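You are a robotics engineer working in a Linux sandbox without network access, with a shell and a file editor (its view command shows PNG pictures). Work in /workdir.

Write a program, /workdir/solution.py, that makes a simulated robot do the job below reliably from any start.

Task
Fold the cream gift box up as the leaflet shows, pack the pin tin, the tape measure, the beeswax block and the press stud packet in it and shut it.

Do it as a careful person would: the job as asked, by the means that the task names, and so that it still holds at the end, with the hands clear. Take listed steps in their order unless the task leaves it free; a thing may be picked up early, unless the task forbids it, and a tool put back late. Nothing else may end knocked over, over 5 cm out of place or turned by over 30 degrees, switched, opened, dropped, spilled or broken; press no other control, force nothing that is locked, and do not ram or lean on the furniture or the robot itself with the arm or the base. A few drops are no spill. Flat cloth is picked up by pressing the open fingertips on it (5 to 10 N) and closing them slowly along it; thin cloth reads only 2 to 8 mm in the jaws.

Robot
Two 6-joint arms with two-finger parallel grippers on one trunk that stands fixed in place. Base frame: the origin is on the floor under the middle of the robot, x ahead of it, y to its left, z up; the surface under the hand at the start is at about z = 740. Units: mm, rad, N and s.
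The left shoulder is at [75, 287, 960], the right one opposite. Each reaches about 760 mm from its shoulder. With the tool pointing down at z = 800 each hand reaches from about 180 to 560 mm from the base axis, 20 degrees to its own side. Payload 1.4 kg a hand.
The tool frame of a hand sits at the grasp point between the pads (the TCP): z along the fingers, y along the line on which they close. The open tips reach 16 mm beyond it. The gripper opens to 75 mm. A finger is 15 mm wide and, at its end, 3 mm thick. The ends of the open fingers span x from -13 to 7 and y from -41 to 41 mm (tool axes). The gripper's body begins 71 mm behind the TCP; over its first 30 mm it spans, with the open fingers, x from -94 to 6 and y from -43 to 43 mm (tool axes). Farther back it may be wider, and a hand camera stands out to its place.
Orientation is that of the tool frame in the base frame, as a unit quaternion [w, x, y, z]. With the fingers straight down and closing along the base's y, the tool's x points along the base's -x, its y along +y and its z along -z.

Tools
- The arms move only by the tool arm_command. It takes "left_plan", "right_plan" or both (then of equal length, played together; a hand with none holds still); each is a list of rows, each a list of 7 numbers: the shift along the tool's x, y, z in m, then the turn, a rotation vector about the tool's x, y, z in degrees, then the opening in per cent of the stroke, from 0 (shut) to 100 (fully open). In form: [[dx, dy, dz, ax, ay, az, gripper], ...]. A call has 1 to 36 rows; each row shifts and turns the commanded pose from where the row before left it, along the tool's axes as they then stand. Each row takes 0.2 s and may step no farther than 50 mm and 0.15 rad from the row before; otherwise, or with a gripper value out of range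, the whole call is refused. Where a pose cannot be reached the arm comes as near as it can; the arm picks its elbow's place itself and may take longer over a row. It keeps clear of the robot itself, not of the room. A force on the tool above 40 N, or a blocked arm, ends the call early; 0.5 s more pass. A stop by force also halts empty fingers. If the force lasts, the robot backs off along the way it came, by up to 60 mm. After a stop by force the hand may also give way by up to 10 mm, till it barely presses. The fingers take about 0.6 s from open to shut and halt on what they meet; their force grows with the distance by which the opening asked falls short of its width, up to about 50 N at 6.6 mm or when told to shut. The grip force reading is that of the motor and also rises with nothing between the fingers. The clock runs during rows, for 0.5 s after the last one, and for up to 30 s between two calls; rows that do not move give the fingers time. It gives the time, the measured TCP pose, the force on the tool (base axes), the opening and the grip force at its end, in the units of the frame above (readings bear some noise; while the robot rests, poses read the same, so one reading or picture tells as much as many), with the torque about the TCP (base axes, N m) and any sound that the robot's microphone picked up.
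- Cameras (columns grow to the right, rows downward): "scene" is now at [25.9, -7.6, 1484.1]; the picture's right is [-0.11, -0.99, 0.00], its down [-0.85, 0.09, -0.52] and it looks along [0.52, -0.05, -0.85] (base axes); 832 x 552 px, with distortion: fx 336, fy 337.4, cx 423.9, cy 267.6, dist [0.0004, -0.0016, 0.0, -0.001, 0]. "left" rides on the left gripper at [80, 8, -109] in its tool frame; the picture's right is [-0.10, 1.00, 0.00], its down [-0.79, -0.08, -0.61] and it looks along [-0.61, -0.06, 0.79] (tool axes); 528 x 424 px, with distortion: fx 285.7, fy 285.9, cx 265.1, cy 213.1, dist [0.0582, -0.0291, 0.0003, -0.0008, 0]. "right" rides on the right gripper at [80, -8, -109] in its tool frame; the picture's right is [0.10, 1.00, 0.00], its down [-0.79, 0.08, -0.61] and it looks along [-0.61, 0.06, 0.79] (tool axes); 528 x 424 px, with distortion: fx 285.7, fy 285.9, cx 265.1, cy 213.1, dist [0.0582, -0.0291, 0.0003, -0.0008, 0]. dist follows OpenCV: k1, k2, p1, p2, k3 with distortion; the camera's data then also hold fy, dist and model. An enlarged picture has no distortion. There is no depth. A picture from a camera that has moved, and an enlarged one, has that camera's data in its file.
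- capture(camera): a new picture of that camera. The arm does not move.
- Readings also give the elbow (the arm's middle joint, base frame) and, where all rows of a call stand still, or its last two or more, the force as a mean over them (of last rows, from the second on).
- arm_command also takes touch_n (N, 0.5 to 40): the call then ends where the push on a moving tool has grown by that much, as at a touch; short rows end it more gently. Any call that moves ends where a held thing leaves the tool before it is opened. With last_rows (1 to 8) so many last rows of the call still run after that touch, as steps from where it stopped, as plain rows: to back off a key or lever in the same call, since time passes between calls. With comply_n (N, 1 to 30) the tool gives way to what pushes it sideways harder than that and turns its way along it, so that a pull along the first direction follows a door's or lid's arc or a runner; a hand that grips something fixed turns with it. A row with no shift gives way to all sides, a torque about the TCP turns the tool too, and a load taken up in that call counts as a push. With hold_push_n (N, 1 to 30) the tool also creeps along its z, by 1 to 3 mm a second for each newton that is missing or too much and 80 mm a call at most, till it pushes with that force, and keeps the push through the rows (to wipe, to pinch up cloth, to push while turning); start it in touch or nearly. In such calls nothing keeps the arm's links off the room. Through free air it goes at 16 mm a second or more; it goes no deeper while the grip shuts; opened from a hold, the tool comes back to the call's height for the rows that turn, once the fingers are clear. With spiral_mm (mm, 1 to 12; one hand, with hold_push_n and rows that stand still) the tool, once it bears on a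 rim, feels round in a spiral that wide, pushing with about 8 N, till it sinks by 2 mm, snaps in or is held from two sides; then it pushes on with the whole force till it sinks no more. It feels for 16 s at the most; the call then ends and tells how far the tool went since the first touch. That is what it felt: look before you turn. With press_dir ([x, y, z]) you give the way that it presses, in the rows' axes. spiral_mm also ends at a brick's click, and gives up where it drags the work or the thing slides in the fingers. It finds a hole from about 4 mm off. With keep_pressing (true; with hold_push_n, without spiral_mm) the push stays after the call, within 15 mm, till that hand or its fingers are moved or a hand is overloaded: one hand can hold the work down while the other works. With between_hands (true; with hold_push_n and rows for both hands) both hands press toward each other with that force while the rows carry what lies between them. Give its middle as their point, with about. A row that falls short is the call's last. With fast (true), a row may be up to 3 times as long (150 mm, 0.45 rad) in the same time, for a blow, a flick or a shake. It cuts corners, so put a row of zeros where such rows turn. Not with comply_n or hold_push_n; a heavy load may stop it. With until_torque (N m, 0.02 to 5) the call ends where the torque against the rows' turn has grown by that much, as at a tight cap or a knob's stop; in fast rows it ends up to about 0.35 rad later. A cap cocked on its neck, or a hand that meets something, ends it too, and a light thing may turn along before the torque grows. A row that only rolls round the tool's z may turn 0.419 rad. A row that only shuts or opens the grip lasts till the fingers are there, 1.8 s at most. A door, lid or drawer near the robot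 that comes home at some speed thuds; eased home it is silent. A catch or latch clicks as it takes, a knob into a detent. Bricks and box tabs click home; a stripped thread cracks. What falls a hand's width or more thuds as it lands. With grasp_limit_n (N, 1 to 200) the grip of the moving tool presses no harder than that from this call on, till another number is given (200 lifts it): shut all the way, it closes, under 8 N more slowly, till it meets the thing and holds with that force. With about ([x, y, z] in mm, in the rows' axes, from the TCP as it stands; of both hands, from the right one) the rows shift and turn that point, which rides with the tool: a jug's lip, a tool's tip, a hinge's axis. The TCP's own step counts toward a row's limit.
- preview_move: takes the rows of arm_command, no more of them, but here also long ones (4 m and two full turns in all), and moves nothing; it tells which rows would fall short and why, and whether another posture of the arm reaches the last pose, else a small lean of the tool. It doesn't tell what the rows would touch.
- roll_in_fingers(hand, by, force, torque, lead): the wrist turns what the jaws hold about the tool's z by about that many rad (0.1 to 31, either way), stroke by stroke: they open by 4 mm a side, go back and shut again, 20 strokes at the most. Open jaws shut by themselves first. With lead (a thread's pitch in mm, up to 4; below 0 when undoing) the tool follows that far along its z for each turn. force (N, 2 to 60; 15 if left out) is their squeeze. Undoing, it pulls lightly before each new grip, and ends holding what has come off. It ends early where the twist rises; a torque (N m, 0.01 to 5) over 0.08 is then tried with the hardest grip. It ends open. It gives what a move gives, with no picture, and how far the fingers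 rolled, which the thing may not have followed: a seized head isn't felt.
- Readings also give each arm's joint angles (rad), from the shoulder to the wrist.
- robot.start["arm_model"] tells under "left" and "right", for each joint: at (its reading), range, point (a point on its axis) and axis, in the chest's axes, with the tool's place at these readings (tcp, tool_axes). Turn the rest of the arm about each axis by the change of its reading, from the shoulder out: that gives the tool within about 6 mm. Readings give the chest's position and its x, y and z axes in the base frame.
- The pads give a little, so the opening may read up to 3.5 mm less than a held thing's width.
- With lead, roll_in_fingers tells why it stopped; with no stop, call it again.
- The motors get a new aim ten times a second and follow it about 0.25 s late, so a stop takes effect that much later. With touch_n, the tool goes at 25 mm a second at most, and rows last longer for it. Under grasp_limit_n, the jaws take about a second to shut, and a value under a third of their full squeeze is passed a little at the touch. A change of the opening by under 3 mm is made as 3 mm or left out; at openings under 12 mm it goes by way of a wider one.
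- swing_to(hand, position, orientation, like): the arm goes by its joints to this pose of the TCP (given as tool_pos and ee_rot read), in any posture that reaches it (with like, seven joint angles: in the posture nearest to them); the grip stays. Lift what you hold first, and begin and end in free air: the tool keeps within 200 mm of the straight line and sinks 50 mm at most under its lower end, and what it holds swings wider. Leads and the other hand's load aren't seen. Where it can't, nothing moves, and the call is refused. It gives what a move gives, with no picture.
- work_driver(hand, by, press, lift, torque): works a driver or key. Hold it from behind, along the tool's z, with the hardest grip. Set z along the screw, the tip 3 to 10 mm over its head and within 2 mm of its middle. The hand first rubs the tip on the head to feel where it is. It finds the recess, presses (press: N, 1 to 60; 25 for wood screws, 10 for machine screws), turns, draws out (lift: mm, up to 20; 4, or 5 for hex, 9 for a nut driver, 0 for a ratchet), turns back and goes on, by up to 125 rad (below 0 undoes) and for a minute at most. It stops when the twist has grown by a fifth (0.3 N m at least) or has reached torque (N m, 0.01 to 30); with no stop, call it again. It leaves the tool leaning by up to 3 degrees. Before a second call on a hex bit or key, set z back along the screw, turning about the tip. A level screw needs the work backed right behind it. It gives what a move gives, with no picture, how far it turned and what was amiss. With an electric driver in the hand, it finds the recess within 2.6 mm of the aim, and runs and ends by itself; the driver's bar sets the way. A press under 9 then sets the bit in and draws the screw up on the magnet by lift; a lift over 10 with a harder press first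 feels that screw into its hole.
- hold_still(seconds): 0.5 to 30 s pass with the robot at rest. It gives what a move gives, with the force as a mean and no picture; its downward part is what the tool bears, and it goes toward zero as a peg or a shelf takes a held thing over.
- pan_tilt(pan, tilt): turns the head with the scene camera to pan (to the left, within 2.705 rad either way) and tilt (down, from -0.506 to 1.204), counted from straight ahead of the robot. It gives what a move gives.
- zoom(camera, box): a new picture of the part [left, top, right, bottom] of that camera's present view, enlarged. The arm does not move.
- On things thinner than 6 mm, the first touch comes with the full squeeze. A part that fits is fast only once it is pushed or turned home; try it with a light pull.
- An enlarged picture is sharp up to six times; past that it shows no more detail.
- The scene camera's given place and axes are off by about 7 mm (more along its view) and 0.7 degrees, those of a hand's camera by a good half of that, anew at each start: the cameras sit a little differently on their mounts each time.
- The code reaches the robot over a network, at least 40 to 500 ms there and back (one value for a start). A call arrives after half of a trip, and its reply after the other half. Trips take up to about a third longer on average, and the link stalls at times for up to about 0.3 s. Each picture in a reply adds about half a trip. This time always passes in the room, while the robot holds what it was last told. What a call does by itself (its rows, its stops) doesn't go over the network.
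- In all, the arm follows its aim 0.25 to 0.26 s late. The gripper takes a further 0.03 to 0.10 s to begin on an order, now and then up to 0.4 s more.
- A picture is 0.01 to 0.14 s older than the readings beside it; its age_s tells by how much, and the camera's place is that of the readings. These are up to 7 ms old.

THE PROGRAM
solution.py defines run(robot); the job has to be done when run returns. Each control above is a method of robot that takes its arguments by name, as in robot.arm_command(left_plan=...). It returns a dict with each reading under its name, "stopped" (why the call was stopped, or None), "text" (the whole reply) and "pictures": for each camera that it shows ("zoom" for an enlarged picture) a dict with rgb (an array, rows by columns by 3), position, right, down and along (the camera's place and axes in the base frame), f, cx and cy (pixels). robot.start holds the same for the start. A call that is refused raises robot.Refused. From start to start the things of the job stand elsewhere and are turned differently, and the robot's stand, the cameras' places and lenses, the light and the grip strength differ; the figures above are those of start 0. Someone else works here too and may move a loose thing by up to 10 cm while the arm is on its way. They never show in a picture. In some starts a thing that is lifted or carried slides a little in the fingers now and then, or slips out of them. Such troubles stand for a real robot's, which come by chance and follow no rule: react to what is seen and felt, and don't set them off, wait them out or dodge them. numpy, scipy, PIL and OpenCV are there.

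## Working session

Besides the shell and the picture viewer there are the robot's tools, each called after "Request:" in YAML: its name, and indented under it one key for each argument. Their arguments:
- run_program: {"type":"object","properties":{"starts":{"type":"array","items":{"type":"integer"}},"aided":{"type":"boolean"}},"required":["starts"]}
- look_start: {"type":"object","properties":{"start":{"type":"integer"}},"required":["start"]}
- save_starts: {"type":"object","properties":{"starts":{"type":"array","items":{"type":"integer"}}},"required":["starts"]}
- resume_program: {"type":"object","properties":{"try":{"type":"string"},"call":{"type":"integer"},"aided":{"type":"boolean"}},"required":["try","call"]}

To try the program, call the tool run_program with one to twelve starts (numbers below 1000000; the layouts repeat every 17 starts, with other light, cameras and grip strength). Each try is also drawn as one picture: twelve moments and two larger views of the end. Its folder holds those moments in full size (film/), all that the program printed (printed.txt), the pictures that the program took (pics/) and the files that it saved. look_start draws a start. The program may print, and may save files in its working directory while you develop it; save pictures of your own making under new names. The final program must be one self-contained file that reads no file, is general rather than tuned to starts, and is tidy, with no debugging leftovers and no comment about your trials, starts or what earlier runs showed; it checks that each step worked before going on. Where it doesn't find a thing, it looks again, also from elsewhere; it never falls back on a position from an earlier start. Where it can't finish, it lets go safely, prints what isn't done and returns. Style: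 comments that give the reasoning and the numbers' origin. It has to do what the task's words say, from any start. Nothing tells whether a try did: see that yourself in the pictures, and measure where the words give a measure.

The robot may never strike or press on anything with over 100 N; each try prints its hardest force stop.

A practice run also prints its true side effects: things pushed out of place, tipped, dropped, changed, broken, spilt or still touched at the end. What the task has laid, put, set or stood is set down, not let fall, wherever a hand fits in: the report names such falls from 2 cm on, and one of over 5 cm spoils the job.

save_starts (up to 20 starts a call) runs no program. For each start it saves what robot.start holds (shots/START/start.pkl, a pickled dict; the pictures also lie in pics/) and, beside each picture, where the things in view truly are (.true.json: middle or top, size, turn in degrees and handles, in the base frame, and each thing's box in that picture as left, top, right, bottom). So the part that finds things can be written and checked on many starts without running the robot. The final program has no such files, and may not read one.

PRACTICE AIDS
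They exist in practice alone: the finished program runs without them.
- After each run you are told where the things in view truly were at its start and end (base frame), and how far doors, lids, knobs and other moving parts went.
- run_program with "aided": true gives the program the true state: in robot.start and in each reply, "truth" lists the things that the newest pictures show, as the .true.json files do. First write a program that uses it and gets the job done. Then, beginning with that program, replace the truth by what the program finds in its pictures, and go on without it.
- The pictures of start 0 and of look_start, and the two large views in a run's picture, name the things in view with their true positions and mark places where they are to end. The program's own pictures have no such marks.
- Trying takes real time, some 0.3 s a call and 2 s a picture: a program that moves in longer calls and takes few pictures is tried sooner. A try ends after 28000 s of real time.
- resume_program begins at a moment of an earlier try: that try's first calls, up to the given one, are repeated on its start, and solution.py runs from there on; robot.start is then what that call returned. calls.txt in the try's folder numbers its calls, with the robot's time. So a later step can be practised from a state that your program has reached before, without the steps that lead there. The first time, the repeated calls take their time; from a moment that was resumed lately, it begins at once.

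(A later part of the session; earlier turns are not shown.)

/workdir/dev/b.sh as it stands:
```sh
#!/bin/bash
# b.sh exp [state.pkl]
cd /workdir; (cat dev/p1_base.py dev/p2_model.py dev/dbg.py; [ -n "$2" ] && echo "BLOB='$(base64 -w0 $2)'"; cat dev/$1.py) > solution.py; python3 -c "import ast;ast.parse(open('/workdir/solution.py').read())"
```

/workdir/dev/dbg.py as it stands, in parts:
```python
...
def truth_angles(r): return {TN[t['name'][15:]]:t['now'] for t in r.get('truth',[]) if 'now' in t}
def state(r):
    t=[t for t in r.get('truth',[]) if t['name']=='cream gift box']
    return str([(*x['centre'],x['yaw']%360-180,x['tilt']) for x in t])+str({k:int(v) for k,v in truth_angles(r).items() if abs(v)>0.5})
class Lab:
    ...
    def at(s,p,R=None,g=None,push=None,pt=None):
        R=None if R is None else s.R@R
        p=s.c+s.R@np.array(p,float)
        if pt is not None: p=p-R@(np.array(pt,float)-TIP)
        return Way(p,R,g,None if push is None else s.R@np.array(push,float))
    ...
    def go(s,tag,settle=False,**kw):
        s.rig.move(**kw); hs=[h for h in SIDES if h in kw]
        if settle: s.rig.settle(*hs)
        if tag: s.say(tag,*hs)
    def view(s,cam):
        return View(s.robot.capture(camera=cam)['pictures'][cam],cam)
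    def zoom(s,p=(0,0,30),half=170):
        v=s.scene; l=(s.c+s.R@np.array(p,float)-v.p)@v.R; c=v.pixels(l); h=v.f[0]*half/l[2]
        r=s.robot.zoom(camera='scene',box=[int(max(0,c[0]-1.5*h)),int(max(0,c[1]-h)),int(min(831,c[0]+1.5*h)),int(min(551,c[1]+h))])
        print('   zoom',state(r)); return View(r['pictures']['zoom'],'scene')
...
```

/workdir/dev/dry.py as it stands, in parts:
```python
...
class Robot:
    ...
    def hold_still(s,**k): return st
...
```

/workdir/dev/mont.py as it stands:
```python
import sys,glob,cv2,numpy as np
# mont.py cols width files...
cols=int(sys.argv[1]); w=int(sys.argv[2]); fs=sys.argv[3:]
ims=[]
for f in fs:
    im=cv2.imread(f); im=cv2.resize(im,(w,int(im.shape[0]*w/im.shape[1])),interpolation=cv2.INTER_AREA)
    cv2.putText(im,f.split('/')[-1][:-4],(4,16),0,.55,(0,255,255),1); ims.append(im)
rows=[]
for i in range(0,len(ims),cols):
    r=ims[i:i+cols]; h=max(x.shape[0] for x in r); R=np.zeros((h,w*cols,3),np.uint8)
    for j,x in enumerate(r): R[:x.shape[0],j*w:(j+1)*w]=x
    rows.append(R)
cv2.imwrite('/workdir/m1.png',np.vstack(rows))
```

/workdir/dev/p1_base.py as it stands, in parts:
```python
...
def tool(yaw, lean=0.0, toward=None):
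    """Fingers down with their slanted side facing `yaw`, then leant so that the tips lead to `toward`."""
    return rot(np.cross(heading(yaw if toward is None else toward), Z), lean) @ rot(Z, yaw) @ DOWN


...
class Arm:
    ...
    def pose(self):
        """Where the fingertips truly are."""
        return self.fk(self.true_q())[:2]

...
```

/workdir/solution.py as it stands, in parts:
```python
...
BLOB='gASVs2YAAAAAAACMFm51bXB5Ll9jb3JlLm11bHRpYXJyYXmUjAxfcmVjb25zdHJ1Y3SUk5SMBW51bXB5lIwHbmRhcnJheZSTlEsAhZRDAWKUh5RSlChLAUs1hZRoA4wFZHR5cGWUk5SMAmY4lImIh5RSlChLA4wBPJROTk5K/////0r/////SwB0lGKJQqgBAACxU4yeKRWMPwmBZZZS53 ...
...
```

View /workdir/start0/pics/000_scene.png

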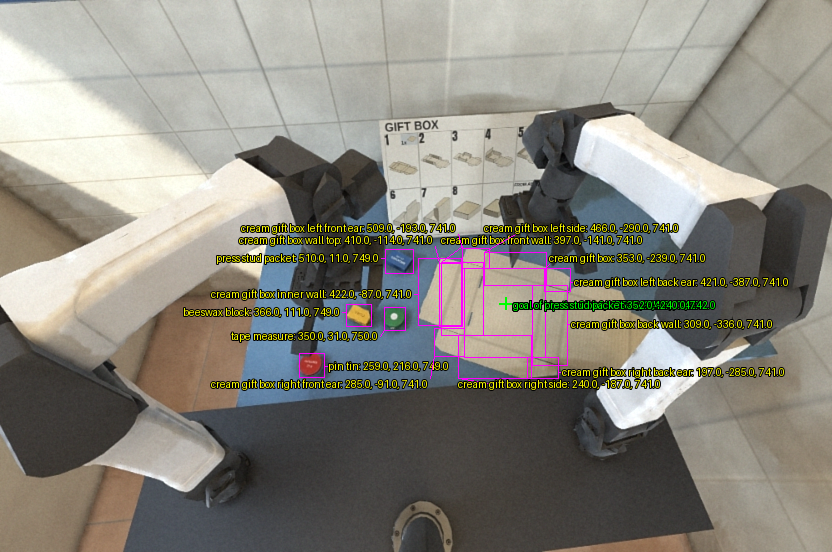

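```bash
cd /workdir; ls pics runs/002_start5 runs/002_start5/pics runs/011_start11 runs/011_start11/pics; cat runs/011_start11/printed.txt | cut -c1-200; cat shots/11/pics/000_scene.true.json | head -c 3000
```

```text
pics:
f001.png
f004.png
f006.png
f009.png
f011.png
f014.png
f016.png
f019.png
f021.png
f024.png
f026.png
f029.png
f031.png
f034.png
f036.png
f039.png
f041.png
f044.png
f046.png
f049.png
f051.png
f054.png
f056.png
f059.png
f061.png
f064.png
f066.png
f069.png
f071.png
f074.png
f076.png
f079.png
f081.png
f084.png
f086.png
f089.png
f091.png
f094.png
f096.png
f099.png
f101.png
f104.png
f106.png
f109.png
f111.png
f114.png
f116.png
f119.png
f121.png
f124.png
f126.png
f129.png
f131.png
f134.png
f136.png
f139.png

runs/002_start5:
calls.txt
film
film.png
pics
printed.txt
solution.py

runs/002_start5/pics:
000_left.json
000_left.png
000_right.json
000_right.png
000_scene.json
000_scene.png
002_scene.json
002_scene.png
003_zoom.json
003_zoom.png
004_zoom.json
004_zoom.png
005_zoom.json
005_zoom.png
006_zoom.json
006_zoom.png
007_zoom.json
007_zoom.png
008_zoom.json
008_zoom.png

runs/011_start11:
calls.txt
film
film.png
pics
printed.txt
solution.py

runs/011_start11/pics:
033_scene.json
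033_scene.png
052_right.json
052_right.png
066_right.json
066_right.png
081_right.json
081_right.png
hold l:[-3.9 64.6  1.7] e[-3.9  4.6 -2.3] F[-3  2 20] w0  [(472.0, -11.0, 741.0, 16.0, 0)]{}
outerflat r:[-158.9  -44.    -0.2] e[0.1 1.  0.3] F[-6 -1  1] w0  [(472.0, -11.0, 741.0, 16.0, 0)]{}
in r:[-120.7  -42.2   14.4] e[33.3  2.8 14.9] F[-1  1 -4] w0  [(473.0, -11.0, 741.0, 17.0, 0)]{'near': 1}
up3 r:[-122.6  -44.    16.3] e[31.3  1.  13.3] F[-1  2 -4] w0  [(473.0, -11.0, 741.0, 17.0, 0)]{'near': 1}
up6 r:[-121.8  -43.9   19.8] e[31.9  1.1 13.8] F[ 0  1 -5] w0  [(473.0, -11.0, 741.0, 17.0, 0)]{'near': 1}
up10 r:[-122.3  -44.5   23.1] e[30.8  0.5 13.1] F[ 1  2 -4] w0  [(474.0, -11.0, 741.0, 17.0, 0)]{'near': 1}
up20 r:[-121.2  -45.7   32.7] e[29.2 -0.7 12.7] F[ 0  2 -4] w0  [(474.0, -11.0, 741.0, 17.0, 0)]{'near': 1}
padflat r:[-132.5  -43.     3.4] e[3.5 2.  3.9] F[-5 -2  3] w40  [(474.0, -11.0, 741.0, 17.0, 0)]{'near': 1}
in r:[-99.4 -43.6  13.7] e[31.6  1.4 14.2] F[-1  1 -3] w40  [(474.0, -11.0, 741.0, 17.0, 0)]{'near': 1}
up3 r:[-100.   -44.8   17.7] e[30.9  0.2 14.7] F[ 0  2 -4] w40  [(474.0, -11.0, 741.0, 17.0, 0)]{'near': 1}
up6 r:[-100.3  -45.4   19.9] e[30.4 -0.4 13.9] F[ 0  1 -4] w40  [(474.0, -11.0, 741.0, 17.0, 0)]{'near': 1}
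up10 r:[-100.6  -45.6   23.9] e[29.5 -0.6 13.9] F[-1  1 -3] w40  [(474.0, -11.0, 741.0, 17.0, 0)]{'near': 1}
up20 r:[-99.2 -46.6  33. ] e[28.1 -1.6 13. ] F[-2  1 -4] w40  [(474.0, -11.0, 741.0, 17.0, 0)]{'near': 1}
padflat r:[-137.7  -44.9    1.5] e[-1.7  0.1  2. ] F[-7 -2  3] w40  [(474.0, -11.0, 741.0, 17.0, 0)]{}
in r:[-83.5 -45.7  24.5] e[47.5 -0.7 25. ] F[ 0  0 -3] w40  [(474.0, -11.0, 741.0, 17.0, 0)]{}
up3 r:[-83.6 -47.3  26.4] e[47.3 -2.3 23.4] F[-2  1 -4] w40  [(474.0, -11.0, 741.0, 17.0, 0)]{}
up6 r:[-83.1 -47.3  30.1] e[47.5 -2.3 24.1] F[ 0  1 -3] w40  [(474.0, -11.0, 741.0, 17.0, 0)]{}
up10 r:[-83.9 -47.8  33.1] e[46.2 -2.8 23.1] F[ 0  1 -4] w40  [(474.0, -11.0, 741.0, 17.0, 0)]{}
up20 r:[-82.6 -47.7  42.3] e[44.8 -2.7 22.3] F[ 0  1 -4] w40  [(474.0, -11.0, 741.0, 17.0, 0)]{}
{"time_s": 0.0, "things": [{"name": "cream gift box", "centre": [472.0, -11.0, 741.0], "size": [192.0, 159.0, 2.0], "yaw": -164.0, "tilt": 0, "foot_top_z": [740.0, 742.0], "box": [477, 248, 550, 325]}, {"name": "pin tin", "centre": [345.0, 363.0, 749.0], "size": [48.0, 48.0, 19.0], "yaw": -165.0, "tilt": 0, "foot_top_z": [740.0, 759.0], "box": [332, 265, 354, 286]}, {"name": "cream gift box inside", "top": [472.0, -12.0, 742.0], "size": [166.0, 126.0], "yaw": -164.0}, {"name": "tape measure", "centre": [533.0, 329.0, 750.0], "size": [54.0, 50.0, 19.0], "yaw": -32.0, "tilt": 0, "foot_top_z": [740.0, 759.0], "box": [386, 214, 400, 231]}, {"name": "beeswax block", "centre": [611.0, 355.0, 749.0], "size": [55.0, 34.0, 18.0], "yaw": 113.0, "tilt": 0, "foot_top_z": [740.0, 758.0]}, {"name": "press stud packet", "centre": [615.0, 272.0, 749.0], "size": [60.0, 40.0, 18.0], "yaw": -83.0, "tilt": 0, "foot_top_z": [740.0, 758.0], "box": [410, 195, 435, 214]}, {"name": "cream gift box right side", "centre":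 [353.0, -45.0, 741.0], "moves": "turns", "axis": [-0.28, 0.96, 0.0], "pivot": [380.0, -38.0, 741.0], "now": 0.0, "shut_open": [90.0, 0.0], "box": [477, 319, 551, 350]}, {"name": "cream gift box right front ear", "centre": [323.0, 57.0, 741.0], "handles": [[321.0, 80.0, 741.0]], "moves": "turns", "axis": [0.96, 0.28, 0.0], "pivot": [331.0, 29.0, 741.0], "now": -0.0, "shut_open": [90.0, 0.0], "box": [450, 318, 478, 343]}, {"name": "cream gift box right back ear", "centre": [383.0, -148.0, 741.0], "handles": [[394.0, -168.0, 741.0]], "moves": "turns", "axis": [-0.96, -0.28, 0.0], "pivot": [374.0, -120.0, 741.0], "now": 0.0, "shut_open": [90.0, 0.0], "box": [550, 330, 580, 351]}, {"name": "cream gift box front wall", "centre": [442.0, 92.0, 741.0], "moves": "turns", "axis": [0.96, 0.28, 0.0], "pivot": [449.0, 66.0, 741.0], "now": -0.0, "shut_open": [90.0, 0.0], "box": [451, 246, 478, 320]}, {"name": "cream gift box wall top", "centre": [433.0, 121.0, 741.0], "moves": "turns", "axis": [0.96, 0.28, 0.0], "pivot": [434.0, 119.0, 741.0], "now": -0.0, "shut_open": [90.0, 0.0], "box": [450, 247, 456, 316]}, {"name": "cream gift box inner wall", "centre": [425.0, 149.0, 741.0], "handles": [[419.0, 168.0, 741.0]], "moves": "turns", "axis": [0.96, 0.28, 0.0], "pivot": [433.0, 123.0, 741.0], "now": -0.0, "shut_open": [90.0, 0.0], "box": [426, 246, 454, 316]}, {"name": "cream gift box back wall", "centre": [502.0, -114.0, 741.0], "moves": "turns", "axis": [-0.96, -0.28, 0.0], "pivot": [494.0, -87.0, 741.0], "now": -0.0, "shut_open": [90.0, 0.0]}, {"name": "cream gift box right lid wing", "centre": [423.0, -249.0, 741.0], "handles": [[409.0, -267.0, 741.0]], "moves": "turns", "axis": [-0.28, 0.96, 0.0], "pivot": [442.0, -239.0, 741.0], "now": 0.0, "shut_open": [90.0, 0.0], "box": [578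, 326, 645, 353]}, {"name": "cream gift box lid", "centre": [531.0, -213.0, 741.0], "moves": "turns", "axis": [-0.96, -0.28, 0.0], "pivot": [510.0, -140.0, 741.0], "now": 0.0, "shut_open": [
```

```bash
cd /workdir; python3 dev/mont.py 2 800 runs/002_start5/pics/00{3,4,5,6}_zoom.png; python3 - <<'E'
import json
d=json.load(open('/workdir/shots/1/pics/000_scene.true.json'))
for t in d['things']: print({k:v for k,v in t.items() if k!='box'})
E
python3 - <<'E'
import pickle
s=pickle.load(open('/workdir/shots/1/start.pkl','rb'))
print(s.keys()); print(s['text'][:3000]); print(s['arm_model'])
E
```

```text
{'name': 'cream gift box', 'centre': [390.0, -72.0, 741.0], 'size': [192.0, 159.0, 2.0], 'yaw': -171.0, 'tilt': 0, 'foot_top_z': [740.0, 742.0]}
{'name': 'pin tin', 'centre': [363.0, 257.0, 749.0], 'size': [48.0, 48.0, 19.0], 'yaw': -130.0, 'tilt': 0, 'foot_top_z': [740.0, 759.0]}
{'name': 'cream gift box inside', 'top': [390.0, -73.0, 742.0], 'size': [166.0, 126.0], 'yaw': -171.0}
{'name': 'tape measure', 'centre': [277.0, 201.0, 750.0], 'size': [54.0, 50.0, 19.0], 'yaw': 71.0, 'tilt': 0, 'foot_top_z': [740.0, 759.0]}
{'name': 'beeswax block', 'centre': [636.0, 234.0, 749.0], 'size': [55.0, 34.0, 18.0], 'yaw': 78.0, 'tilt': 0, 'foot_top_z': [740.0, 758.0]}
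{'name': 'press stud packet', 'centre': [453.0, 190.0, 749.0], 'size': [60.0, 40.0, 18.0], 'yaw': 133.0, 'tilt': 0, 'foot_top_z': [740.0, 758.0]}
{'name': 'cream gift box right front ear', 'centre': [251.0, 14.0, 741.0], 'handles': [[252.0, 37.0, 741.0]], 'moves': 'turns', 'axis': [0.99, 0.16, 0.0], 'pivot': [255.0, -15.0, 741.0], 'now': -0.0, 'shut_open': [90.0, 0.0]}
{'name': 'cream gift box right side', 'centre': [268.0, -91.0, 741.0], 'moves': 'turns', 'axis': [-0.16, 0.99, 0.0], 'pivot': [295.0, -87.0, 741.0], 'now': 0.0, 'shut_open': [90.0, 0.0]}
{'name': 'cream gift box front wall', 'centre': [373.0, 34.0, 741.0], 'moves': 'turns', 'axis': [0.99, 0.16, 0.0], 'pivot': [377.0, 7.0, 741.0], 'now': -0.0, 'shut_open': [90.0, 0.0]}
{'name': 'cream gift box inner wall', 'centre': [364.0, 93.0, 741.0], 'handles': [[361.0, 112.0, 741.0]], 'moves': 'turns', 'axis': [0.99, 0.16, 0.0], 'pivot': [368.0, 66.0, 741.0], 'now': -0.0, 'shut_open': [90.0, 0.0]}
{'name': 'cream gift box wall top', 'centre': [368.0, 64.0, 741.0], 'moves': 'turns', 'axis': [0.99, 0.16, 0.0], 'pivot': [369.0, 61.0, 741.0], 'now': -0.0, 'shut_open': [90.0, 0.0]}
{'name': 'cream gift box right back ear', 'centre': [285.0, -196.0, 741.0], 'handles': [[293.0, -218.0, 741.0]], 'moves': 'turns', 'axis': [-0.99, -0.16, 0.0], 'pivot': [280.0, -167.0, 741.0], 'now': 0.0, 'shut_open': [90.0, 0.0]}
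{'name': 'cream gift box back wall', 'centre': [407.0, -177.0, 741.0], 'moves': 'turns', 'axis': [-0.99, -0.16, 0.0], 'pivot': [403.0, -150.0, 741.0], 'now': -0.0, 'shut_open': [90.0, 0.0]}
{'name': 'cream gift box left front ear', 'centre': [495.0, 53.0, 741.0], 'handles': [[480.0, 74.0, 741.0]], 'moves': 'turns', 'axis': [0.99, 0.16, 0.0], 'pivot': [500.0, 24.0, 741.0], 'now': -0.0, 'shut_open': [90.0, 0.0]}
{'name': 'cream gift box left side', 'centre': [512.0, -52.0, 741.0], 'moves': 'turns', 'axis': [0.16, -0.99, 0.0], 'pivot': [485.0, -56.0, 741.0], 'now': 0.0, 'shut_open': [90.0, 0.0]}
{'name': 'cream gift box right lid wing', 'centre': [311.0, -301.0, 741.0], 'handles': [[295.0, -318.0, 741.0]], 'moves': 'turns', 'axis': [-0.16, 0.99, 0.0], 'pivot': [332.0, -295.0, 741.0], 'now': 0.0, 'shut_open': [90.0, 0.0]}
dict_keys(['stopped', 'text', 't', 'left_tool_pos', 'left_ee_rot', 'left_contact_force', 'left_moment', 'left_width', 'left_grasp_force', 'left_joint angles', 'left_elbow', 'right_tool_pos', 'right_ee_rot', 'right_contact_force', 'right_moment', 'right_width', 'right_grasp_force', 'right_joint angles', 'right_elbow', 'chest position', 'chest axes', 'head pan, tilt', 'pictures', 'arm_model'])
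t: 0.0
left_tool_pos: [332.4, 214.4, 949.9]
left_ee_rot: [0.004, 0.003, 1.0, 0.001]
left_contact_force: [0.0, 0.9, -1.0]
left_moment: [-0.04, -0.02, -0.02]
left_width: 74.9
left_grasp_force: 0.1
left_joint angles: [0.267, 0.211, 0.0, 1.709, 1.215, 1.574, 0.26]
left_elbow: [133.0, 280.1, 1217.9]
right_tool_pos: [269.3, -24.5, 951.5]
right_ee_rot: [-0.002, -0.006, 1.0, 0.006]
right_contact_force: [-0.2, -0.1, 0.3]
right_moment: [0.05, 0.03, 0.0]
right_width: 74.9
right_grasp_force: 0.0
right_joint angles: [0.824, 0.394, 0.0, 1.464, 1.276, 1.56, 0.81]
right_elbow: [141.8, -211.1, 1204.1]
chest position: [0.1, 0.0, 960.2]
chest axes: [[1.0, -0.0002, 0.0], [0.0002, 1.0, 0.0], [0.0, 0.0, 1.0]]
head pan, tilt: [0.059, 1.051]
{'left': {'at': [0.26634, 0.21188, 0.0, 1.7092, 1.2144, 1.57359, 0.2604], 'range': [[-2.58309, 3.01942], [-1.53589, 2.05949], [0.0, 0.0], [0.03491, 3.05433], [-1.53589, 1.53589], [0.03491, 3.10669], [-2.05949, 2.05949]], 'point': [[60.0, 300.0, -40.9], [79.3, 294.7, 0.0], [79.3, 294.7, 0.0], [132.9, 280.1, 258.1], [374.7, 214.1, 230.4], [413.3, 203.6, 156.6], [375.4, 214.1, 121.1]], 'axis': [[0.0, 0.0, -1.0], [0.2632, 0.9647, 0.0], [0.0, 0.0, 0.0], [0.2632, 0.9647, 0.0], [0.2632, 0.9647, 0.0], [0.9647, -0.2632, 0.006], [-0.0065, -0.0011, 1.0]], 'slides': [False, False, False, False, False, False, False], 'tcp': [332.2, 214.5, -10.2], 'tool_axes': [[-1.0, 0.0059, -0.0065], [0.0059, 1.0, 0.0011], [0.0065, 0.0011, -1.0]]}, 'right': {'at': [0.82362, 0.39427, 0.0, 1.4652, 1.27601, 1.5605, 0.81053], 'range': [[-2.58309, 3.01942], [-1.53589, 2.05949], [0.0, 0.0], [0.03491, 3.05433], [-1.53589, 1.53589], [0.03491, 3.10669], [-2.05949, 2.05949]], 'point': [[60.0, -300.0, -40.9], [73.6, -285.3, 0.0], [73.6, -285.3, 0.0], [142.5, -210.9, 243.7], [313.7, -26.1, 231.5],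 [340.9, 3.2, 157.8], [313.9, -25.3, 122.2]], 'axis': [[0.0, 0.0, 1.0], [-0.7336, 0.6795, 0.0], [0.0, 0.0, 0.0], [-0.7336, 0.6795, 0.0], [-0.7336, 0.6795, 0.0], [-0.6795, -0.7336, -0.0062], [-0.0033, 0.0115, -0.9999]], 'slides': [False, False, False, False, False, False, False], 'tcp': [269.5, -24.4, -8.6], 'tool_axes': [[-0.9999, -0.0131, 0.0032], [-0.0131, 0.9998, 0.0115], [-0.0033, 0.0115, -0.9999]]}}
```

View /workdir/m1.png

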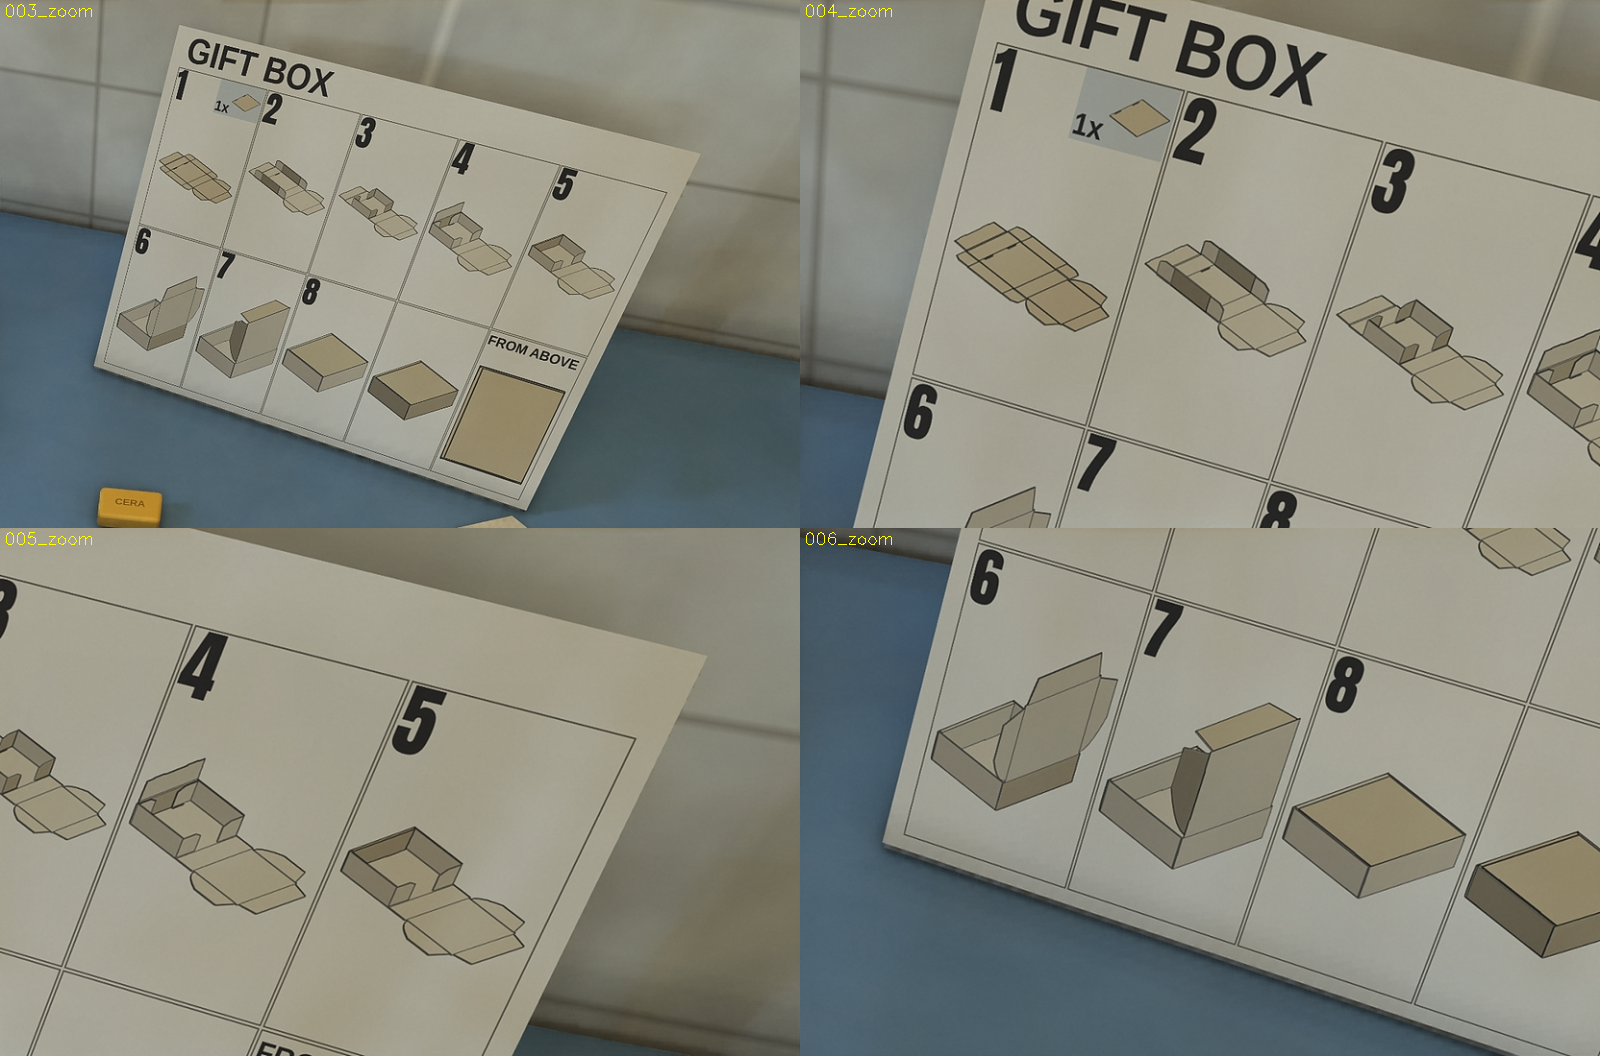

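```bash
cd /workdir; cut -c1-150 runs/010_start11/printed.txt | head -40; tail -26 runs/010_start11/solution.py | cut -c1-200; sed -n 20,30p runs/009_start11/calls.txt | cut -c1-200
```

```text
hold l:[-4.  64.2  2. ] e[-4.   4.2 -2. ] F[-3  3 18] w0  [(472.0, -11.0, 741.0, 16.0, 0)]{}
outer r:[-161.9  -40.5    1.1] e[-2.9 -2.  -1.3] F[-5 -1  4] w0  [(472.0, -11.0, 741.0, 16.0, 0)]{}
in r:[-161.   -40.4    1.2] e[-13.   -2.   -1.2] F[-7 -1  5] w0  [(472.0, -11.0, 741.0, 16.0, 0)]{}
up4 r:[-154.2  -40.2    4.7] e[-7.6 -1.8 -1.7] F[ 0  0 -4] w0  [(472.0, -11.0, 741.0, 16.0, 0)]{}
up10 r:[-148.4  -38.9   10.7] e[-3.9 -0.5 -1.7] F[-1  1 -4] w0  [(472.0, -11.0, 741.0, 16.0, 0)]{}
up20 r:[-145.5  -39.4   20.8] e[-4.5 -0.9 -1.6] F[ 0  1 -4] w0  [(472.0, -11.0, 741.0, 16.0, 0)]{}
pad r:[-135.4  -37.8    4.5] e[0.8 0.7 1.1] F[-5 -1  3] w40  [(472.0, -11.0, 741.0, 16.0, 0)]{}
in r:[-128.5  -38.6    4.1] e[-3.3 -0.2  0.7] F[-7 -1  3] w40  [(472.0, -11.0, 741.0, 16.0, 0)]{}
up4 r:[-124.   -38.6    7.1] e[-0.2 -0.2 -0.3] F[-1  1 -4] w40  [(472.0, -11.0, 741.0, 16.0, 0)]{}
up10 r:[-124.3  -39.4   11.6] e[-2.6 -1.  -1.9] F[-2  1 -4] w40  [(472.0, -11.0, 741.0, 16.0, 0)]{}
up20 r:[-120.4  -39.    21.2] e[-2.2 -0.6 -2.2] F[-1  1 -4] w40  [(472.0, -11.0, 741.0, 16.0, 0)]{}
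padflat r:[-137.3  -46.3    0.9] e[-1.2 -1.3 -0.2] F[-6 -1  2] w40  [(472.0, -11.0, 741.0, 16.0, 0)]{}
in r:[-131.7  -47.6    0.8] e[-6.6 -2.6 -0.2] F[-8 -1  2] w40  [(472.0, -11.0, 741.0, 16.0, 0)]{}
up4 r:[-126.1  -46.4    5. ] e[-2.5 -1.4 -0.1] F[ 0  2 -3] w40  [(473.0, -11.0, 741.0, 16.0, 0)]{}
up10 r:[-123.2  -45.8    8.5] e[-1.7 -0.8 -2.6] F[ 0  1 -3] w40  [(473.0, -11.0, 741.0, 16.0, 0)]{}
up20 r:[-119.4  -46.    18.5] e[-1.3 -1.  -2.5] F[ 0  0 -4] w40  [(473.0, -11.0, 741.0, 16.0, 0)]{}
outerflat r:[-158.   -45.2   -0.2] e[ 1.  -0.2 -0.2] F[-6 -2  2] w0  [(473.0, -11.0, 741.0, 16.0, 0)]{}
in r:[-153.6  -45.    -0.3] e[-5.6 -0.  -0.3] F[-8 -1  2] w0  [(473.0, -11.0, 741.0, 16.0, 0)]{}
up4 r:[-153.6  -45.4    0.5] e[-7.  -0.4 -3.5] F[-2  1 -4] w0  [(473.0, -11.0, 741.0, 16.0, 0)]{'near': 0}
up10 r:[-147.2  -43.8    7.8] e[-2.7  1.2 -2.2] F[-1  0 -4] w0  [(473.0, -11.0, 741.0, 16.0, 0)]{'near': 1}
up20 r:[-143.1  -43.3   17.1] e[-2.1  1.7 -2.9] F[-2  0 -4] w0  [(473.0, -11.0, 741.0, 16.0, 0)]{'near': 1}
BLOB='gASVs2YAAAAAAACMFm51bXB5Ll9jb3JlLm11bHRpYXJyYXmUjAxfcmVjb25zdHJ1Y3SUk5SMBW51bXB5lIwHbmRhcnJheZSTlEsAhZRDAWKUh5RSlChLAUs1hZRoA4wFZHR5cGWUk5SMAmY4lImIh5RSlChLA4wBPJROTk5K/////0r/////SwB0lGKJQqgBAA
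def run(robot):
    L=Lab(robot,BLOB); at=L.at
    RL=tool(-60,35)
    L.go('',left=[at([0,60,90],RL,0)],right=[at([-165,-45,90],tool(90,20),0)])
    L.go('',left=[at([0,60,12],RL,0)],speed=15)
    L.go('hold',left=[at([0,60,4],push=[0,0,-10])],speed=3)
    for name,RR,g,pt in (('outer',tool(90,20),0,(7,3,16)),('pad',tool(90,20),40,(7,-20,16)),('padflat',tool(90,0),40,(0,-20,16)),('outerflat',tool(90,0),0,(0,3,16))):
        if (RR@Y)[0]<0: pt=(pt[0],-pt[1],pt[2])
        if g: RR=rot(Y,1.0*0)@rot(Y,-3)@RR
        a=lambda p:at(p,RR,g,pt=pt)
        L.go('',right=[a([-160,-45,30])])
        L.go('',True,right=[a([-158,-45,8])],speed=8)
        L.go(name,right=[a([-156,-45,0])],speed=2)
        L.go('in',right=[a([-145,-45,0])],speed=2)
        for z in (4,10,20):
            L.go(f'up{z}',right=[a([-145+z*.35,-45,z])],speed=2)
        L.view('right')
        if truth_angles(L.rig.reply).get('near',0)>5: break
    else: return
    for q in (40,60,90,110):
        t=np.radians(q)
        L.go(f'arc{q}',right=[a([-96-42*np.cos(t),-45,42*np.sin(t)])],speed=4)
    L.view('right')
    L.go('off',right=[a([-170,-45,60])],speed=10); L.zoom()
    print(state(robot.hold_still(seconds=5))); print(state(robot.hold_still(seconds=20)))
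20 36.6 s arm_command
21 36.7 s capture
22 39.7 s arm_command
23 39.8 s capture
24 42.8 s arm_command
25 48.0 s arm_command
26 50.0 s arm_command
27 51.1 s arm_command
28 52.2 s arm_command
29 53.1 s arm_command
30 54.3 s arm_command
```

```bash
cd /workdir; sed -i 's/str({k:int(v) for k,v in truth_angles(r).items() if abs(v)>0.5})/str({k:round(v,1) if abs(v)<10 else int(v) for k,v in truth_angles(r).items() if abs(v)>0.15})/' dev/dbg.py
cat > dev/e6.py <<'E'
def run(robot):
    L=Lab(robot,BLOB); at=L.at
    RL=tool(-60,35); RR=tool(90,0)
    L.go('',left=[at([0,60,90],RL,0)],right=[at([-165,-45,90],RR,0)])
    L.go('',left=[at([0,60,12],RL,0)],speed=15)
    L.go('hold',left=[at([0,60,4],push=[0,0,-8])],speed=3)
    ang=lambda:truth_angles(L.rig.reply).get('near',0)
    for k,(over,lean) in enumerate(((8,0),(8,0),(8,10),(8,20),(8,30),(8,30))):
        RR=tool(90,lean,0)
        a=lambda u,z:at([u-3,-45,z+3*np.sin(np.radians(lean))],RR,0)
        L.go('',right=[a(-160,12)],speed=10)
        L.go('',True,right=[a(-157,6)],speed=5)
        L.go('',right=[a(-156,-1),a(-151,-1)],speed=2,rest=0)
        L.go(f'in{k}',right=[a(-151+over,-1)],speed=2)
        for z in (3,6,10,16):
            L.go(f'up{z}',right=[a(-151+over+z*z/110,z)],speed=1.5)
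            if L.rig.arms['right'].pose()[0][2]-740>ang()+5: break
        if ang()>8: break
    else: return
    L.view('right')
    for q in (30,45,60,90,110):
        t=np.radians(q)
        L.go(f'arc{q}',right=[a(-96-42*np.cos(t),42*np.sin(t))],speed=4)
        if q in (45,60,90): L.go('back',right=[a(-96-42*np.cos(t)-25,42*np.sin(t))],speed=4)
    L.view('right')
    L.go('off',right=[a(-170,60)],speed=10); L.zoom()
    print(state(robot.hold_still(seconds=5))); print(state(robot.hold_still(seconds=20)))
E
dev/b.sh e6 runs/009_start11/state.pkl
```

```text
(no output)
```

Request:
resume_program:
  try: "009_start11"
  call: 24
  aided: true

```text
start 11: the program ran to its end; ended at 123 s after 54 calls; force stops 0; side effects: kit box is still touched; picture: runs/012_start11/film.png
truly, at the start (base frame, mm): cream gift box middle [472.0, -11.0, 741.0], turned -164.0 degrees; pin tin middle [345.0, 363.0, 749.0], turned -165.0 degrees; cream gift box inside top [472.0, -12.0, 742.0], turned -164.0 degrees; tape measure middle [533.0, 329.0, 750.0], turned -32.0 degrees; beeswax block middle [611.0, 355.0, 749.0], turned 113.0 degrees; press stud packet middle [615.0, 272.0, 749.0], turned -83.0 degrees; cream gift box right side middle [353.0, -45.0, 741.0], turned to 0.0 degrees (shut 90.0, open 0.0); cream gift box right front ear middle [323.0, 57.0, 741.0], turned to -0.0 degrees (shut 90.0, open 0.0); cream gift box right back ear middle [383.0, -148.0, 741.0], turned to 0.0 degrees (shut 90.0, open 0.0); cream gift box front wall middle [442.0, 92.0, 741.0], turned to -0.0 degrees (shut 90.0, open 0.0); cream gift box wall top middle [433.0, 121.0, 741.0], turned to -0.0 degrees (shut 90.0, open 0.0); cream gift box inner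 wall middle [425.0, 149.0, 741.0], turned to -0.0 degrees (shut 90.0, open 0.0); cream gift box back wall middle [502.0, -114.0, 741.0], turned to -0.0 degrees (shut 90.0, open 0.0); cream gift box right lid wing middle [423.0, -249.0, 741.0], turned to 0.0 degrees (shut 90.0, open 0.0); cream gift box lid middle [531.0, -213.0, 741.0], turned to 0.0 degrees (shut 90.0, open 0.0); cream gift box left side middle [590.0, 24.0, 741.0], turned to 0.0 degrees (shut 90.0, open 0.0)
truly, at the end (base frame, mm): cream gift box middle [475.0, -12.0, 741.0], turned -163.0 degrees; pin tin middle [345.0, 363.0, 749.0], turned -165.0 degrees; cream gift box inside top [475.0, -13.0, 742.0], turned -163.0 degrees; tape measure middle [533.0, 329.0, 750.0], turned -32.0 degrees; beeswax block middle [611.0, 355.0, 749.0], turned 113.0 degrees; press stud packet middle [615.0, 272.0, 749.0], turned -83.0 degrees; cream gift box front wall middle [444.0, 91.0, 741.0], turned to 0.0 degrees (shut 90.0, open 0.0); cream gift box right side middle [357.0, -48.0, 742.0], turned to 1.1 degrees (shut 90.0, open 0.0); cream gift box wall top middle [435.0, 119.0, 741.0], turned to -0.0 degrees (shut 90.0, open 0.0); cream gift box right back ear middle [388.0, -150.0, 742.0], turned to -0.0 degrees (shut 90.0, open 0.0); cream gift box inner wall middle [427.0, 147.0, 741.0], turned to -0.0 degrees (shut 90.0, open 0.0); cream gift box right front ear middle [326.0, 54.0, 742.0], turned to 0.0 degrees (shut 90.0, open 0.0); cream gift box left front ear middle [562.0, 126.0, 741.0], turned to 0.0 degrees (shut 90.0, open 0.0); cream gift box left side middle [593.0, 24.0, 741.0], turned to 0.0 degrees (shut 90.0, open 0.0); cream gift box back wall middle [506.0, -115.0, 741.0], turned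 to -0.0 degrees (shut 90.0, open 0.0); cream gift box right lid wing middle [428.0, -250.0, 741.0], turned to 0.0 degrees (shut 90.0, open 0.0)
truly, parts that move: cream gift box right side turns from 90 (shut) to 0 (open) degrees: 0 at the start, 0 to 2.1 on the way, 1.1 at the end; cream gift box right front ear turns from 90 (shut) to 0 (open) degrees: -0 at the start, -0 to -0 on the way, 0 at the end; cream gift box right back ear turns from 90 (shut) to 0 (open) degrees: 0 at the start, 0 to 0 on the way, -0 at the end; cream gift box front wall turns from 90 (shut) to 0 (open) degrees: -0 at the start, -0 to -0 on the way, 0 at the end; cream gift box wall top turns from 90 (shut) to 0 (open) degrees: -0 at the start, -0 to -0 on the way, -0 at the end; cream gift box inner wall turns from 90 (shut) to 0 (open) degrees: -0 at the start, -0 to -0 on the way, -0 at the end; cream gift box back wall turns from 90 (shut) to 0 (open) degrees: -0 at the start, -0 to -0 on the way, -0 at the end; cream gift box right lid wing turns from 90 (shut) to 0 (open) degrees: 0 at the start, 0 to 0 on the way, 0 at the end
r:[-154.6  -46.7   -0.5] e[-8.6 -1.7  0.5] F[-8 -1  3] w0  [(472.0, -11.0, 741.0, 16.0, 0)]{}
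up3 r:[-153.7  -47.4    0.7] e[-7.8 -2.4 -2.3] F[ 0  1 -4] w0  [(473.0, -11.0, 741.0, 16.0, 0)]{'near': 0.8}
up6 r:[-151.1  -47.4    6. ] e[-5.4 -2.4  0. ] F[-1  1 -4] w0  [(473.0, -11.0, 741.0, 17.0, 0)]{'near': 1.3}
up10 r:[-147.4  -45.8    9.2] e[-2.4 -0.8 -0.8] F[-1  1 -5] w0  [(473.0, -11.0, 741.0, 17.0, 0)]{'near': 1.3}
in1 r:[-153.5  -46.7   -0.3] e[-7.5 -1.7  0.7] F[-8 -1  4] w0  [(473.0, -11.0, 741.0, 17.0, 0)]{'near': 0.4}
up3 r:[-152.6  -48.3    1.1] e[-6.6 -3.3 -1.9] F[-2  0 -4] w0  [(474.0, -11.0, 741.0, 17.0, 0)]{'near': 1.2}
up6 r:[-149.9  -47.9    6. ] e[-4.3 -2.9 -0. ] F[ 0  2 -3] w0  [(474.0, -12.0, 741.0, 17.0, 0)]{'near': 1.3}
up10 r:[-148.4  -47.3    8.8] e[-3.3 -2.3 -1.2] F[ 0  2 -4] w0  [(474.0, -12.0, 741.0, 17.0, 0)]{'near': 1.3}
in2 r:[-151.7  -45.6   -0.2] e[-5.7 -0.6  0.3] F[-8 -2  3] w0  [(474.0, -12.0, 741.0, 17.0, 0)]{'near': 1.3}
up3 r:[-151.1  -46.     1.4] e[-5.2 -1.  -2.1] F[ 0  2 -4] w0  [(474.0, -12.0, 741.0, 17.0, 0)]{'near': 2.1}
up6 r:[-149.4  -45.1    5.7] e[-3.7 -0.1 -0.8] F[ 0  2 -4] w0  [(474.0, -12.0, 741.0, 17.0, 0)]{'near': 1.2}
up10 r:[-146.6  -44.     9.1] e[-1.6  1.  -1.4] F[-1  1 -4] w0  [(474.0, -12.0, 741.0, 17.0, 0)]{'near': 1.2}
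in3 r:[-157.5  -46.5    0.5] e[-11.5  -1.5   0.5] F[-9 -1  7] w0  [(474.0, -12.0, 741.0, 17.0, 0)]{'near': 1.2}
up3 r:[-150.2  -45.8    3.5] e[-4.3 -0.8 -0.5] F[-1  0 -3] w0  [(475.0, -12.0, 741.0, 17.0, 0)]{'near': 1.2}
up6 r:[-149.5  -45.4    4.8] e[-3.8 -0.4 -2.3] F[-1  1 -4] w0  [(475.0, -12.0, 741.0, 17.0, 0)]{'near': 1.2}
up10 r:[-147.3  -44.3    9.4] e[-2.3  0.7 -1.6] F[-1  1 -4] w0  [(475.0, -12.0, 741.0, 17.0, 0)]{'near': 1.2}
in4 r:[-151.   -44.2    1.1] e[-5.   0.8  0.6] F[-8 -1  6] w0  [(475.0, -12.0, 741.0, 17.0, 0)]{'near': 1.2}
up3 r:[-150.8  -44.7    2. ] e[-4.9  0.3 -2.5] F[-1  2 -5] w0  [(475.0, -12.0, 741.0, 17.0, 0)]{'near': 1.2}
up6 r:[-148.3  -44.6    5.9] e[-2.6  0.4 -1.6] F[-2  1 -5] w0  [(475.0, -12.0, 741.0, 17.0, 0)]{'near': 1.2}
up10 r:[-145.4  -43.    11.1] e[-0.3  2.  -0.4] F[-1  1 -4] w0  [(475.0, -12.0, 741.0, 17.0, 0)]{'near': 1.2}
in5 r:[-150.8  -44.5    1.5] e[-4.8  0.5  1. ] F[-7 -1  6] w0  [(475.0, -12.0, 741.0, 17.0, 0)]{'near': 1.2}
up3 r:[-150.7  -45.7    1.8] e[-4.8 -0.7 -2.7] F[-2  1 -5] w0  [(475.0, -12.0, 741.0, 17.0, 0)]{'near': 1.2}
up6 r:[-147.1  -43.5    7.2] e[-1.4  1.5 -0.3] F[-1  0 -5] w0  [(475.0, -12.0, 741.0, 17.0, 0)]{'near': 1.1}
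```

```bash
cd /workdir; cat > dev/e6.py <<'E'
def run(robot):
    L=Lab(robot,BLOB); at=L.at
    RL=tool(-60,35); RR=tool(90,0)
    L.go('',left=[at([0,60,90],RL,0)],right=[at([-165,-45,90],RR,0)])
    L.go('',left=[at([0,60,12],RL,0)],speed=15)
    L.go('hold',left=[at([0,60,4],push=[0,0,-12])],speed=3)
    ang=lambda:truth_angles(L.rig.reply).get('near',0)
    for k,(over,lean) in enumerate(((18,10),(28,15),(28,20))):
        RR=tool(90,lean,0)
        a=lambda u,z:at([u-3,-45,z+3*np.sin(np.radians(lean))],RR,0)
        L.go('',right=[a(-160,12)],speed=10)
        L.go('',True,right=[a(-157,6)],speed=5)
        L.go('',right=[a(-156,-1),a(-151,-1)],speed=2,rest=0)
        L.go(f'in{k}',right=[a(-151+over,-1)],speed=4)
        for z in (6,10,14,18,24,30):
            L.go(f'up{z}',right=[a(-151+over+z*z/220,z)],speed=2,rest=0)
            if L.rig.arms['right'].pose()[0][2]-740>ang()+6: break
        if ang()>6: break
    else: return
    L.view('right')
    for q in (45,60,90,110):
        t=np.radians(q)
        L.go(f'arc{q}',right=[a(-96-42*np.cos(t),42*np.sin(t))],speed=4)
        if q in (45,60,90): L.go('back',right=[a(-96-42*np.cos(t)-25,42*np.sin(t))],speed=4)
    L.view('right')
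    L.go('off',right=[a(-170,60)],speed=10); L.zoom()
    print(state(robot.hold_still(seconds=5))); print(state(robot.hold_still(seconds=20)))
E
dev/b.sh e6 runs/009_start11/state.pkl
```

```text
(no output)
```

Request:
resume_program:
  try: "009_start11"
  call: 24
  aided: true

```text
start 11: the program ran to its end; ended at 86 s after 28 calls; force stops 0; side effects: kit box is still touched; picture: runs/013_start11/film.png
truly, at the start (base frame, mm): cream gift box middle [472.0, -11.0, 741.0], turned -164.0 degrees; pin tin middle [345.0, 363.0, 749.0], turned -165.0 degrees; cream gift box inside top [472.0, -12.0, 742.0], turned -164.0 degrees; tape measure middle [533.0, 329.0, 750.0], turned -32.0 degrees; beeswax block middle [611.0, 355.0, 749.0], turned 113.0 degrees; press stud packet middle [615.0, 272.0, 749.0], turned -83.0 degrees; cream gift box right side middle [353.0, -45.0, 741.0], turned to 0.0 degrees (shut 90.0, open 0.0); cream gift box right front ear middle [323.0, 57.0, 741.0], turned to -0.0 degrees (shut 90.0, open 0.0); cream gift box right back ear middle [383.0, -148.0, 741.0], turned to 0.0 degrees (shut 90.0, open 0.0); cream gift box front wall middle [442.0, 92.0, 741.0], turned to -0.0 degrees (shut 90.0, open 0.0); cream gift box wall top middle [433.0, 121.0, 741.0], turned to -0.0 degrees (shut 90.0, open 0.0); cream gift box inner wall middle [425.0, 149.0, 741.0], turned to -0.0 degrees (shut 90.0, open 0.0); cream gift box back wall middle [502.0, -114.0, 741.0], turned to -0.0 degrees (shut 90.0, open 0.0); cream gift box right lid wing middle [423.0, -249.0, 741.0], turned to 0.0 degrees (shut 90.0, open 0.0); cream gift box lid middle [531.0, -213.0, 741.0], turned to 0.0 degrees (shut 90.0,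 open 0.0); cream gift box left side middle [590.0, 24.0, 741.0], turned to 0.0 degrees (shut 90.0, open 0.0)
truly, at the end (base frame, mm): cream gift box middle [475.0, -11.0, 741.0], turned -163.0 degrees; pin tin middle [345.0, 363.0, 749.0], turned -165.0 degrees; cream gift box inside top [476.0, -12.0, 742.0], turned -163.0 degrees; press stud packet middle [615.0, 272.0, 749.0], turned -83.0 degrees; cream gift box front wall middle [443.0, 91.0, 741.0], turned to 0.0 degrees (shut 90.0, open 0.0); cream gift box right side middle [357.0, -48.0, 741.0], turned to 0.0 degrees (shut 90.0, open 0.0); cream gift box wall top middle [435.0, 120.0, 741.0], turned to 0.0 degrees (shut 90.0, open 0.0); cream gift box right back ear middle [389.0, -150.0, 741.0], turned to 0.0 degrees (shut 90.0, open 0.0); cream gift box inner wall middle [426.0, 148.0, 741.0], turned to 0.0 degrees (shut 90.0, open 0.0); cream gift box right front ear middle [326.0, 54.0, 741.0], turned to 0.0 degrees (shut 90.0, open 0.0); cream gift box left front ear middle [561.0, 127.0, 741.0], turned to 0.0 degrees (shut 90.0, open 0.0); cream gift box left side middle [593.0, 26.0, 741.0], turned to 0.0 degrees (shut 90.0, open 0.0); cream gift box back wall middle [507.0, -114.0, 741.0], turned to -0.0 degrees (shut 90.0, open 0.0); cream gift box right lid wing middle [430.0, -250.0, 741.0], turned to 0.0 degrees (shut 90.0, open 0.0); cream gift box lid middle [538.0, -212.0, 741.0], turned to -0.0 degrees (shut 90.0, open 0.0); cream gift box left back ear middle [625.0, -76.0, 741.0], turned to 0.0 degrees (shut 90.0, open 0.0)
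truly, parts that move: cream gift box right side turns from 90 (shut) to 0 (open) degrees: 0 at the start, 0 to 0 on the way, 0 at the end; cream gift box right front ear turns from 90 (shut) to 0 (open) degrees: -0 at the start, -0 to -0 on the way, 0 at the end; cream gift box right back ear turns from 90 (shut) to 0 (open) degrees: 0 at the start, 0 to 0 on the way, 0 at the end; cream gift box front wall turns from 90 (shut) to 0 (open) degrees: -0 at the start, -0 to -0 on the way, 0 at the end; cream gift box wall top turns from 90 (shut) to 0 (open) degrees: -0 at the start, -0 to -0 on the way, 0 at the end; cream gift box inner wall turns from 90 (shut) to 0 (open) degrees: -0 at the start, -0 to -0 on the way, 0 at the end; cream gift box back wall turns from 90 (shut) to 0 (open) degrees: -0 at the start, -0 to -0 on the way, -0 at the end; cream gift box right lid wing turns from 90 (shut) to 0 (open) degrees: 0 at the start, 0 to 0 on the way, 0 at the end
hold l:[-3.4 64.9  1.6] e[-3.4  4.9 -2.4] F[-3  2 22] w0  [(472.0, -11.0, 741.0, 16.0, 0)]{}
in0 r:[-157.5  -46.2   -0.2] e[-21.5  -1.2   0.3] F[-9  0  7] w0  [(472.0, -11.0, 741.0, 16.0, 0)]{}
up6 r:[-151.6  -45.6    1.7] e[-15.8  -0.6  -4.9] F[-3  1 -5] w0  [(473.0, -11.0, 741.0, 17.0, 0)]{}
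up10 r:[-143.3  -42.1    7.6] e[-7.7  2.9 -2.9] F[-1  1 -4] w0  [(473.0, -11.0, 741.0, 17.0, 0)]{}
in1 r:[-151.3  -45.5    0.1] e[-25.3  -0.5   0.3] F[-12   0  10] w0  [(473.0, -11.0, 741.0, 17.0, 0)]{}
up6 r:[-149.6  -48.6    0.6] e[-23.7  -3.6  -6.2] F[-5  0 -2] w0  [(475.0, -11.0, 741.0, 17.0, 0)]{}
up10 r:[-149.3  -48.5    0.9] e[-23.8  -3.5  -9.8] F[-4 -1 -4] w0  [(475.0, -11.0, 741.0, 17.0, 0)]{}
up14 r:[-131.6  -42.5   12.6] e[-6.5  2.5 -2.2] F[-1  1 -4] w0  [(475.0, -11.0, 741.0, 17.0, 0)]{}
in2 r:[-156.2  -46.1    0.2] e[-30.2  -1.1   0.2] F[-13   1  13] w0  [(475.0, -11.0, 741.0, 17.0, 0)]{}
up6 r:[-131.7  -42.6    6.7] e[-5.8  2.4 -0.3] F[ 0  0 -2] w0  [(475.0, -11.0, 741.0, 17.0, 0)]{}
```

```bash
cd /workdir; cat > dev/e6.py <<'E'
def run(robot):
    L=Lab(robot,BLOB); at=L.at
    RL=tool(-60,35); RR=tool(90,0)
    L.go('',left=[at([0,60,90],RL,0)],right=[at([-165,-45,90],RR,0)])
    L.go('',left=[at([0,60,12],RL,0)],speed=15)
    L.go('hold',left=[at([0,60,4],push=[0,0,-12])],speed=3)
    ang=lambda:truth_angles(L.rig.reply).get('near',0)
    for k,(lean) in enumerate((12,30,50)):
        RR=tool(90,lean,0); s=-1 if (RR@Y)[0]>0 else 1
        a=lambda u,z,v=-30:at([u,v,z+2*np.sin(np.radians(lean))],RR,30,pt=(0,15*s,16))
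        L.go('',right=[a(-160,15,-65)],speed=10)
        L.go('',True,right=[a(-158,6,-65)],speed=5)
        L.go(f'dn{lean}',right=[a(-156,-2.5,-65)],speed=2)
        L.go('in',right=[a(-151,-2,-55),a(-141,0,-30)],speed=4)
        L.go('in',right=[a(-133,3,-10)],speed=4)
        L.view('right')
        for z in (8,12,16,20,26,32):
            L.go(f'up{z}',right=[a(-133+z*z/220,z,-10)],speed=2,rest=0)
            if L.rig.arms['right'].pose()[0][2]-740-15*np.sin(np.radians(lean))>ang()+7: break
        if ang()>6: break
    else: return
    L.view('right')
    for q in (45,60,90,110):
        t=np.radians(q)
        L.go(f'arc{q}',right=[a(-96-42*np.cos(t),42*np.sin(t))],speed=4)
        if q in (45,60,90): L.go('back',right=[a(-96-42*np.cos(t)-25,42*np.sin(t))],speed=4)
    L.view('right')
    L.go('off',right=[a(-170,60)],speed=10); L.zoom()
    print(state(robot.hold_still(seconds=5))); print(state(robot.hold_still(seconds=20)))
E
dev/b.sh e6 runs/009_start11/state.pkl
```

```text
(no output)
```

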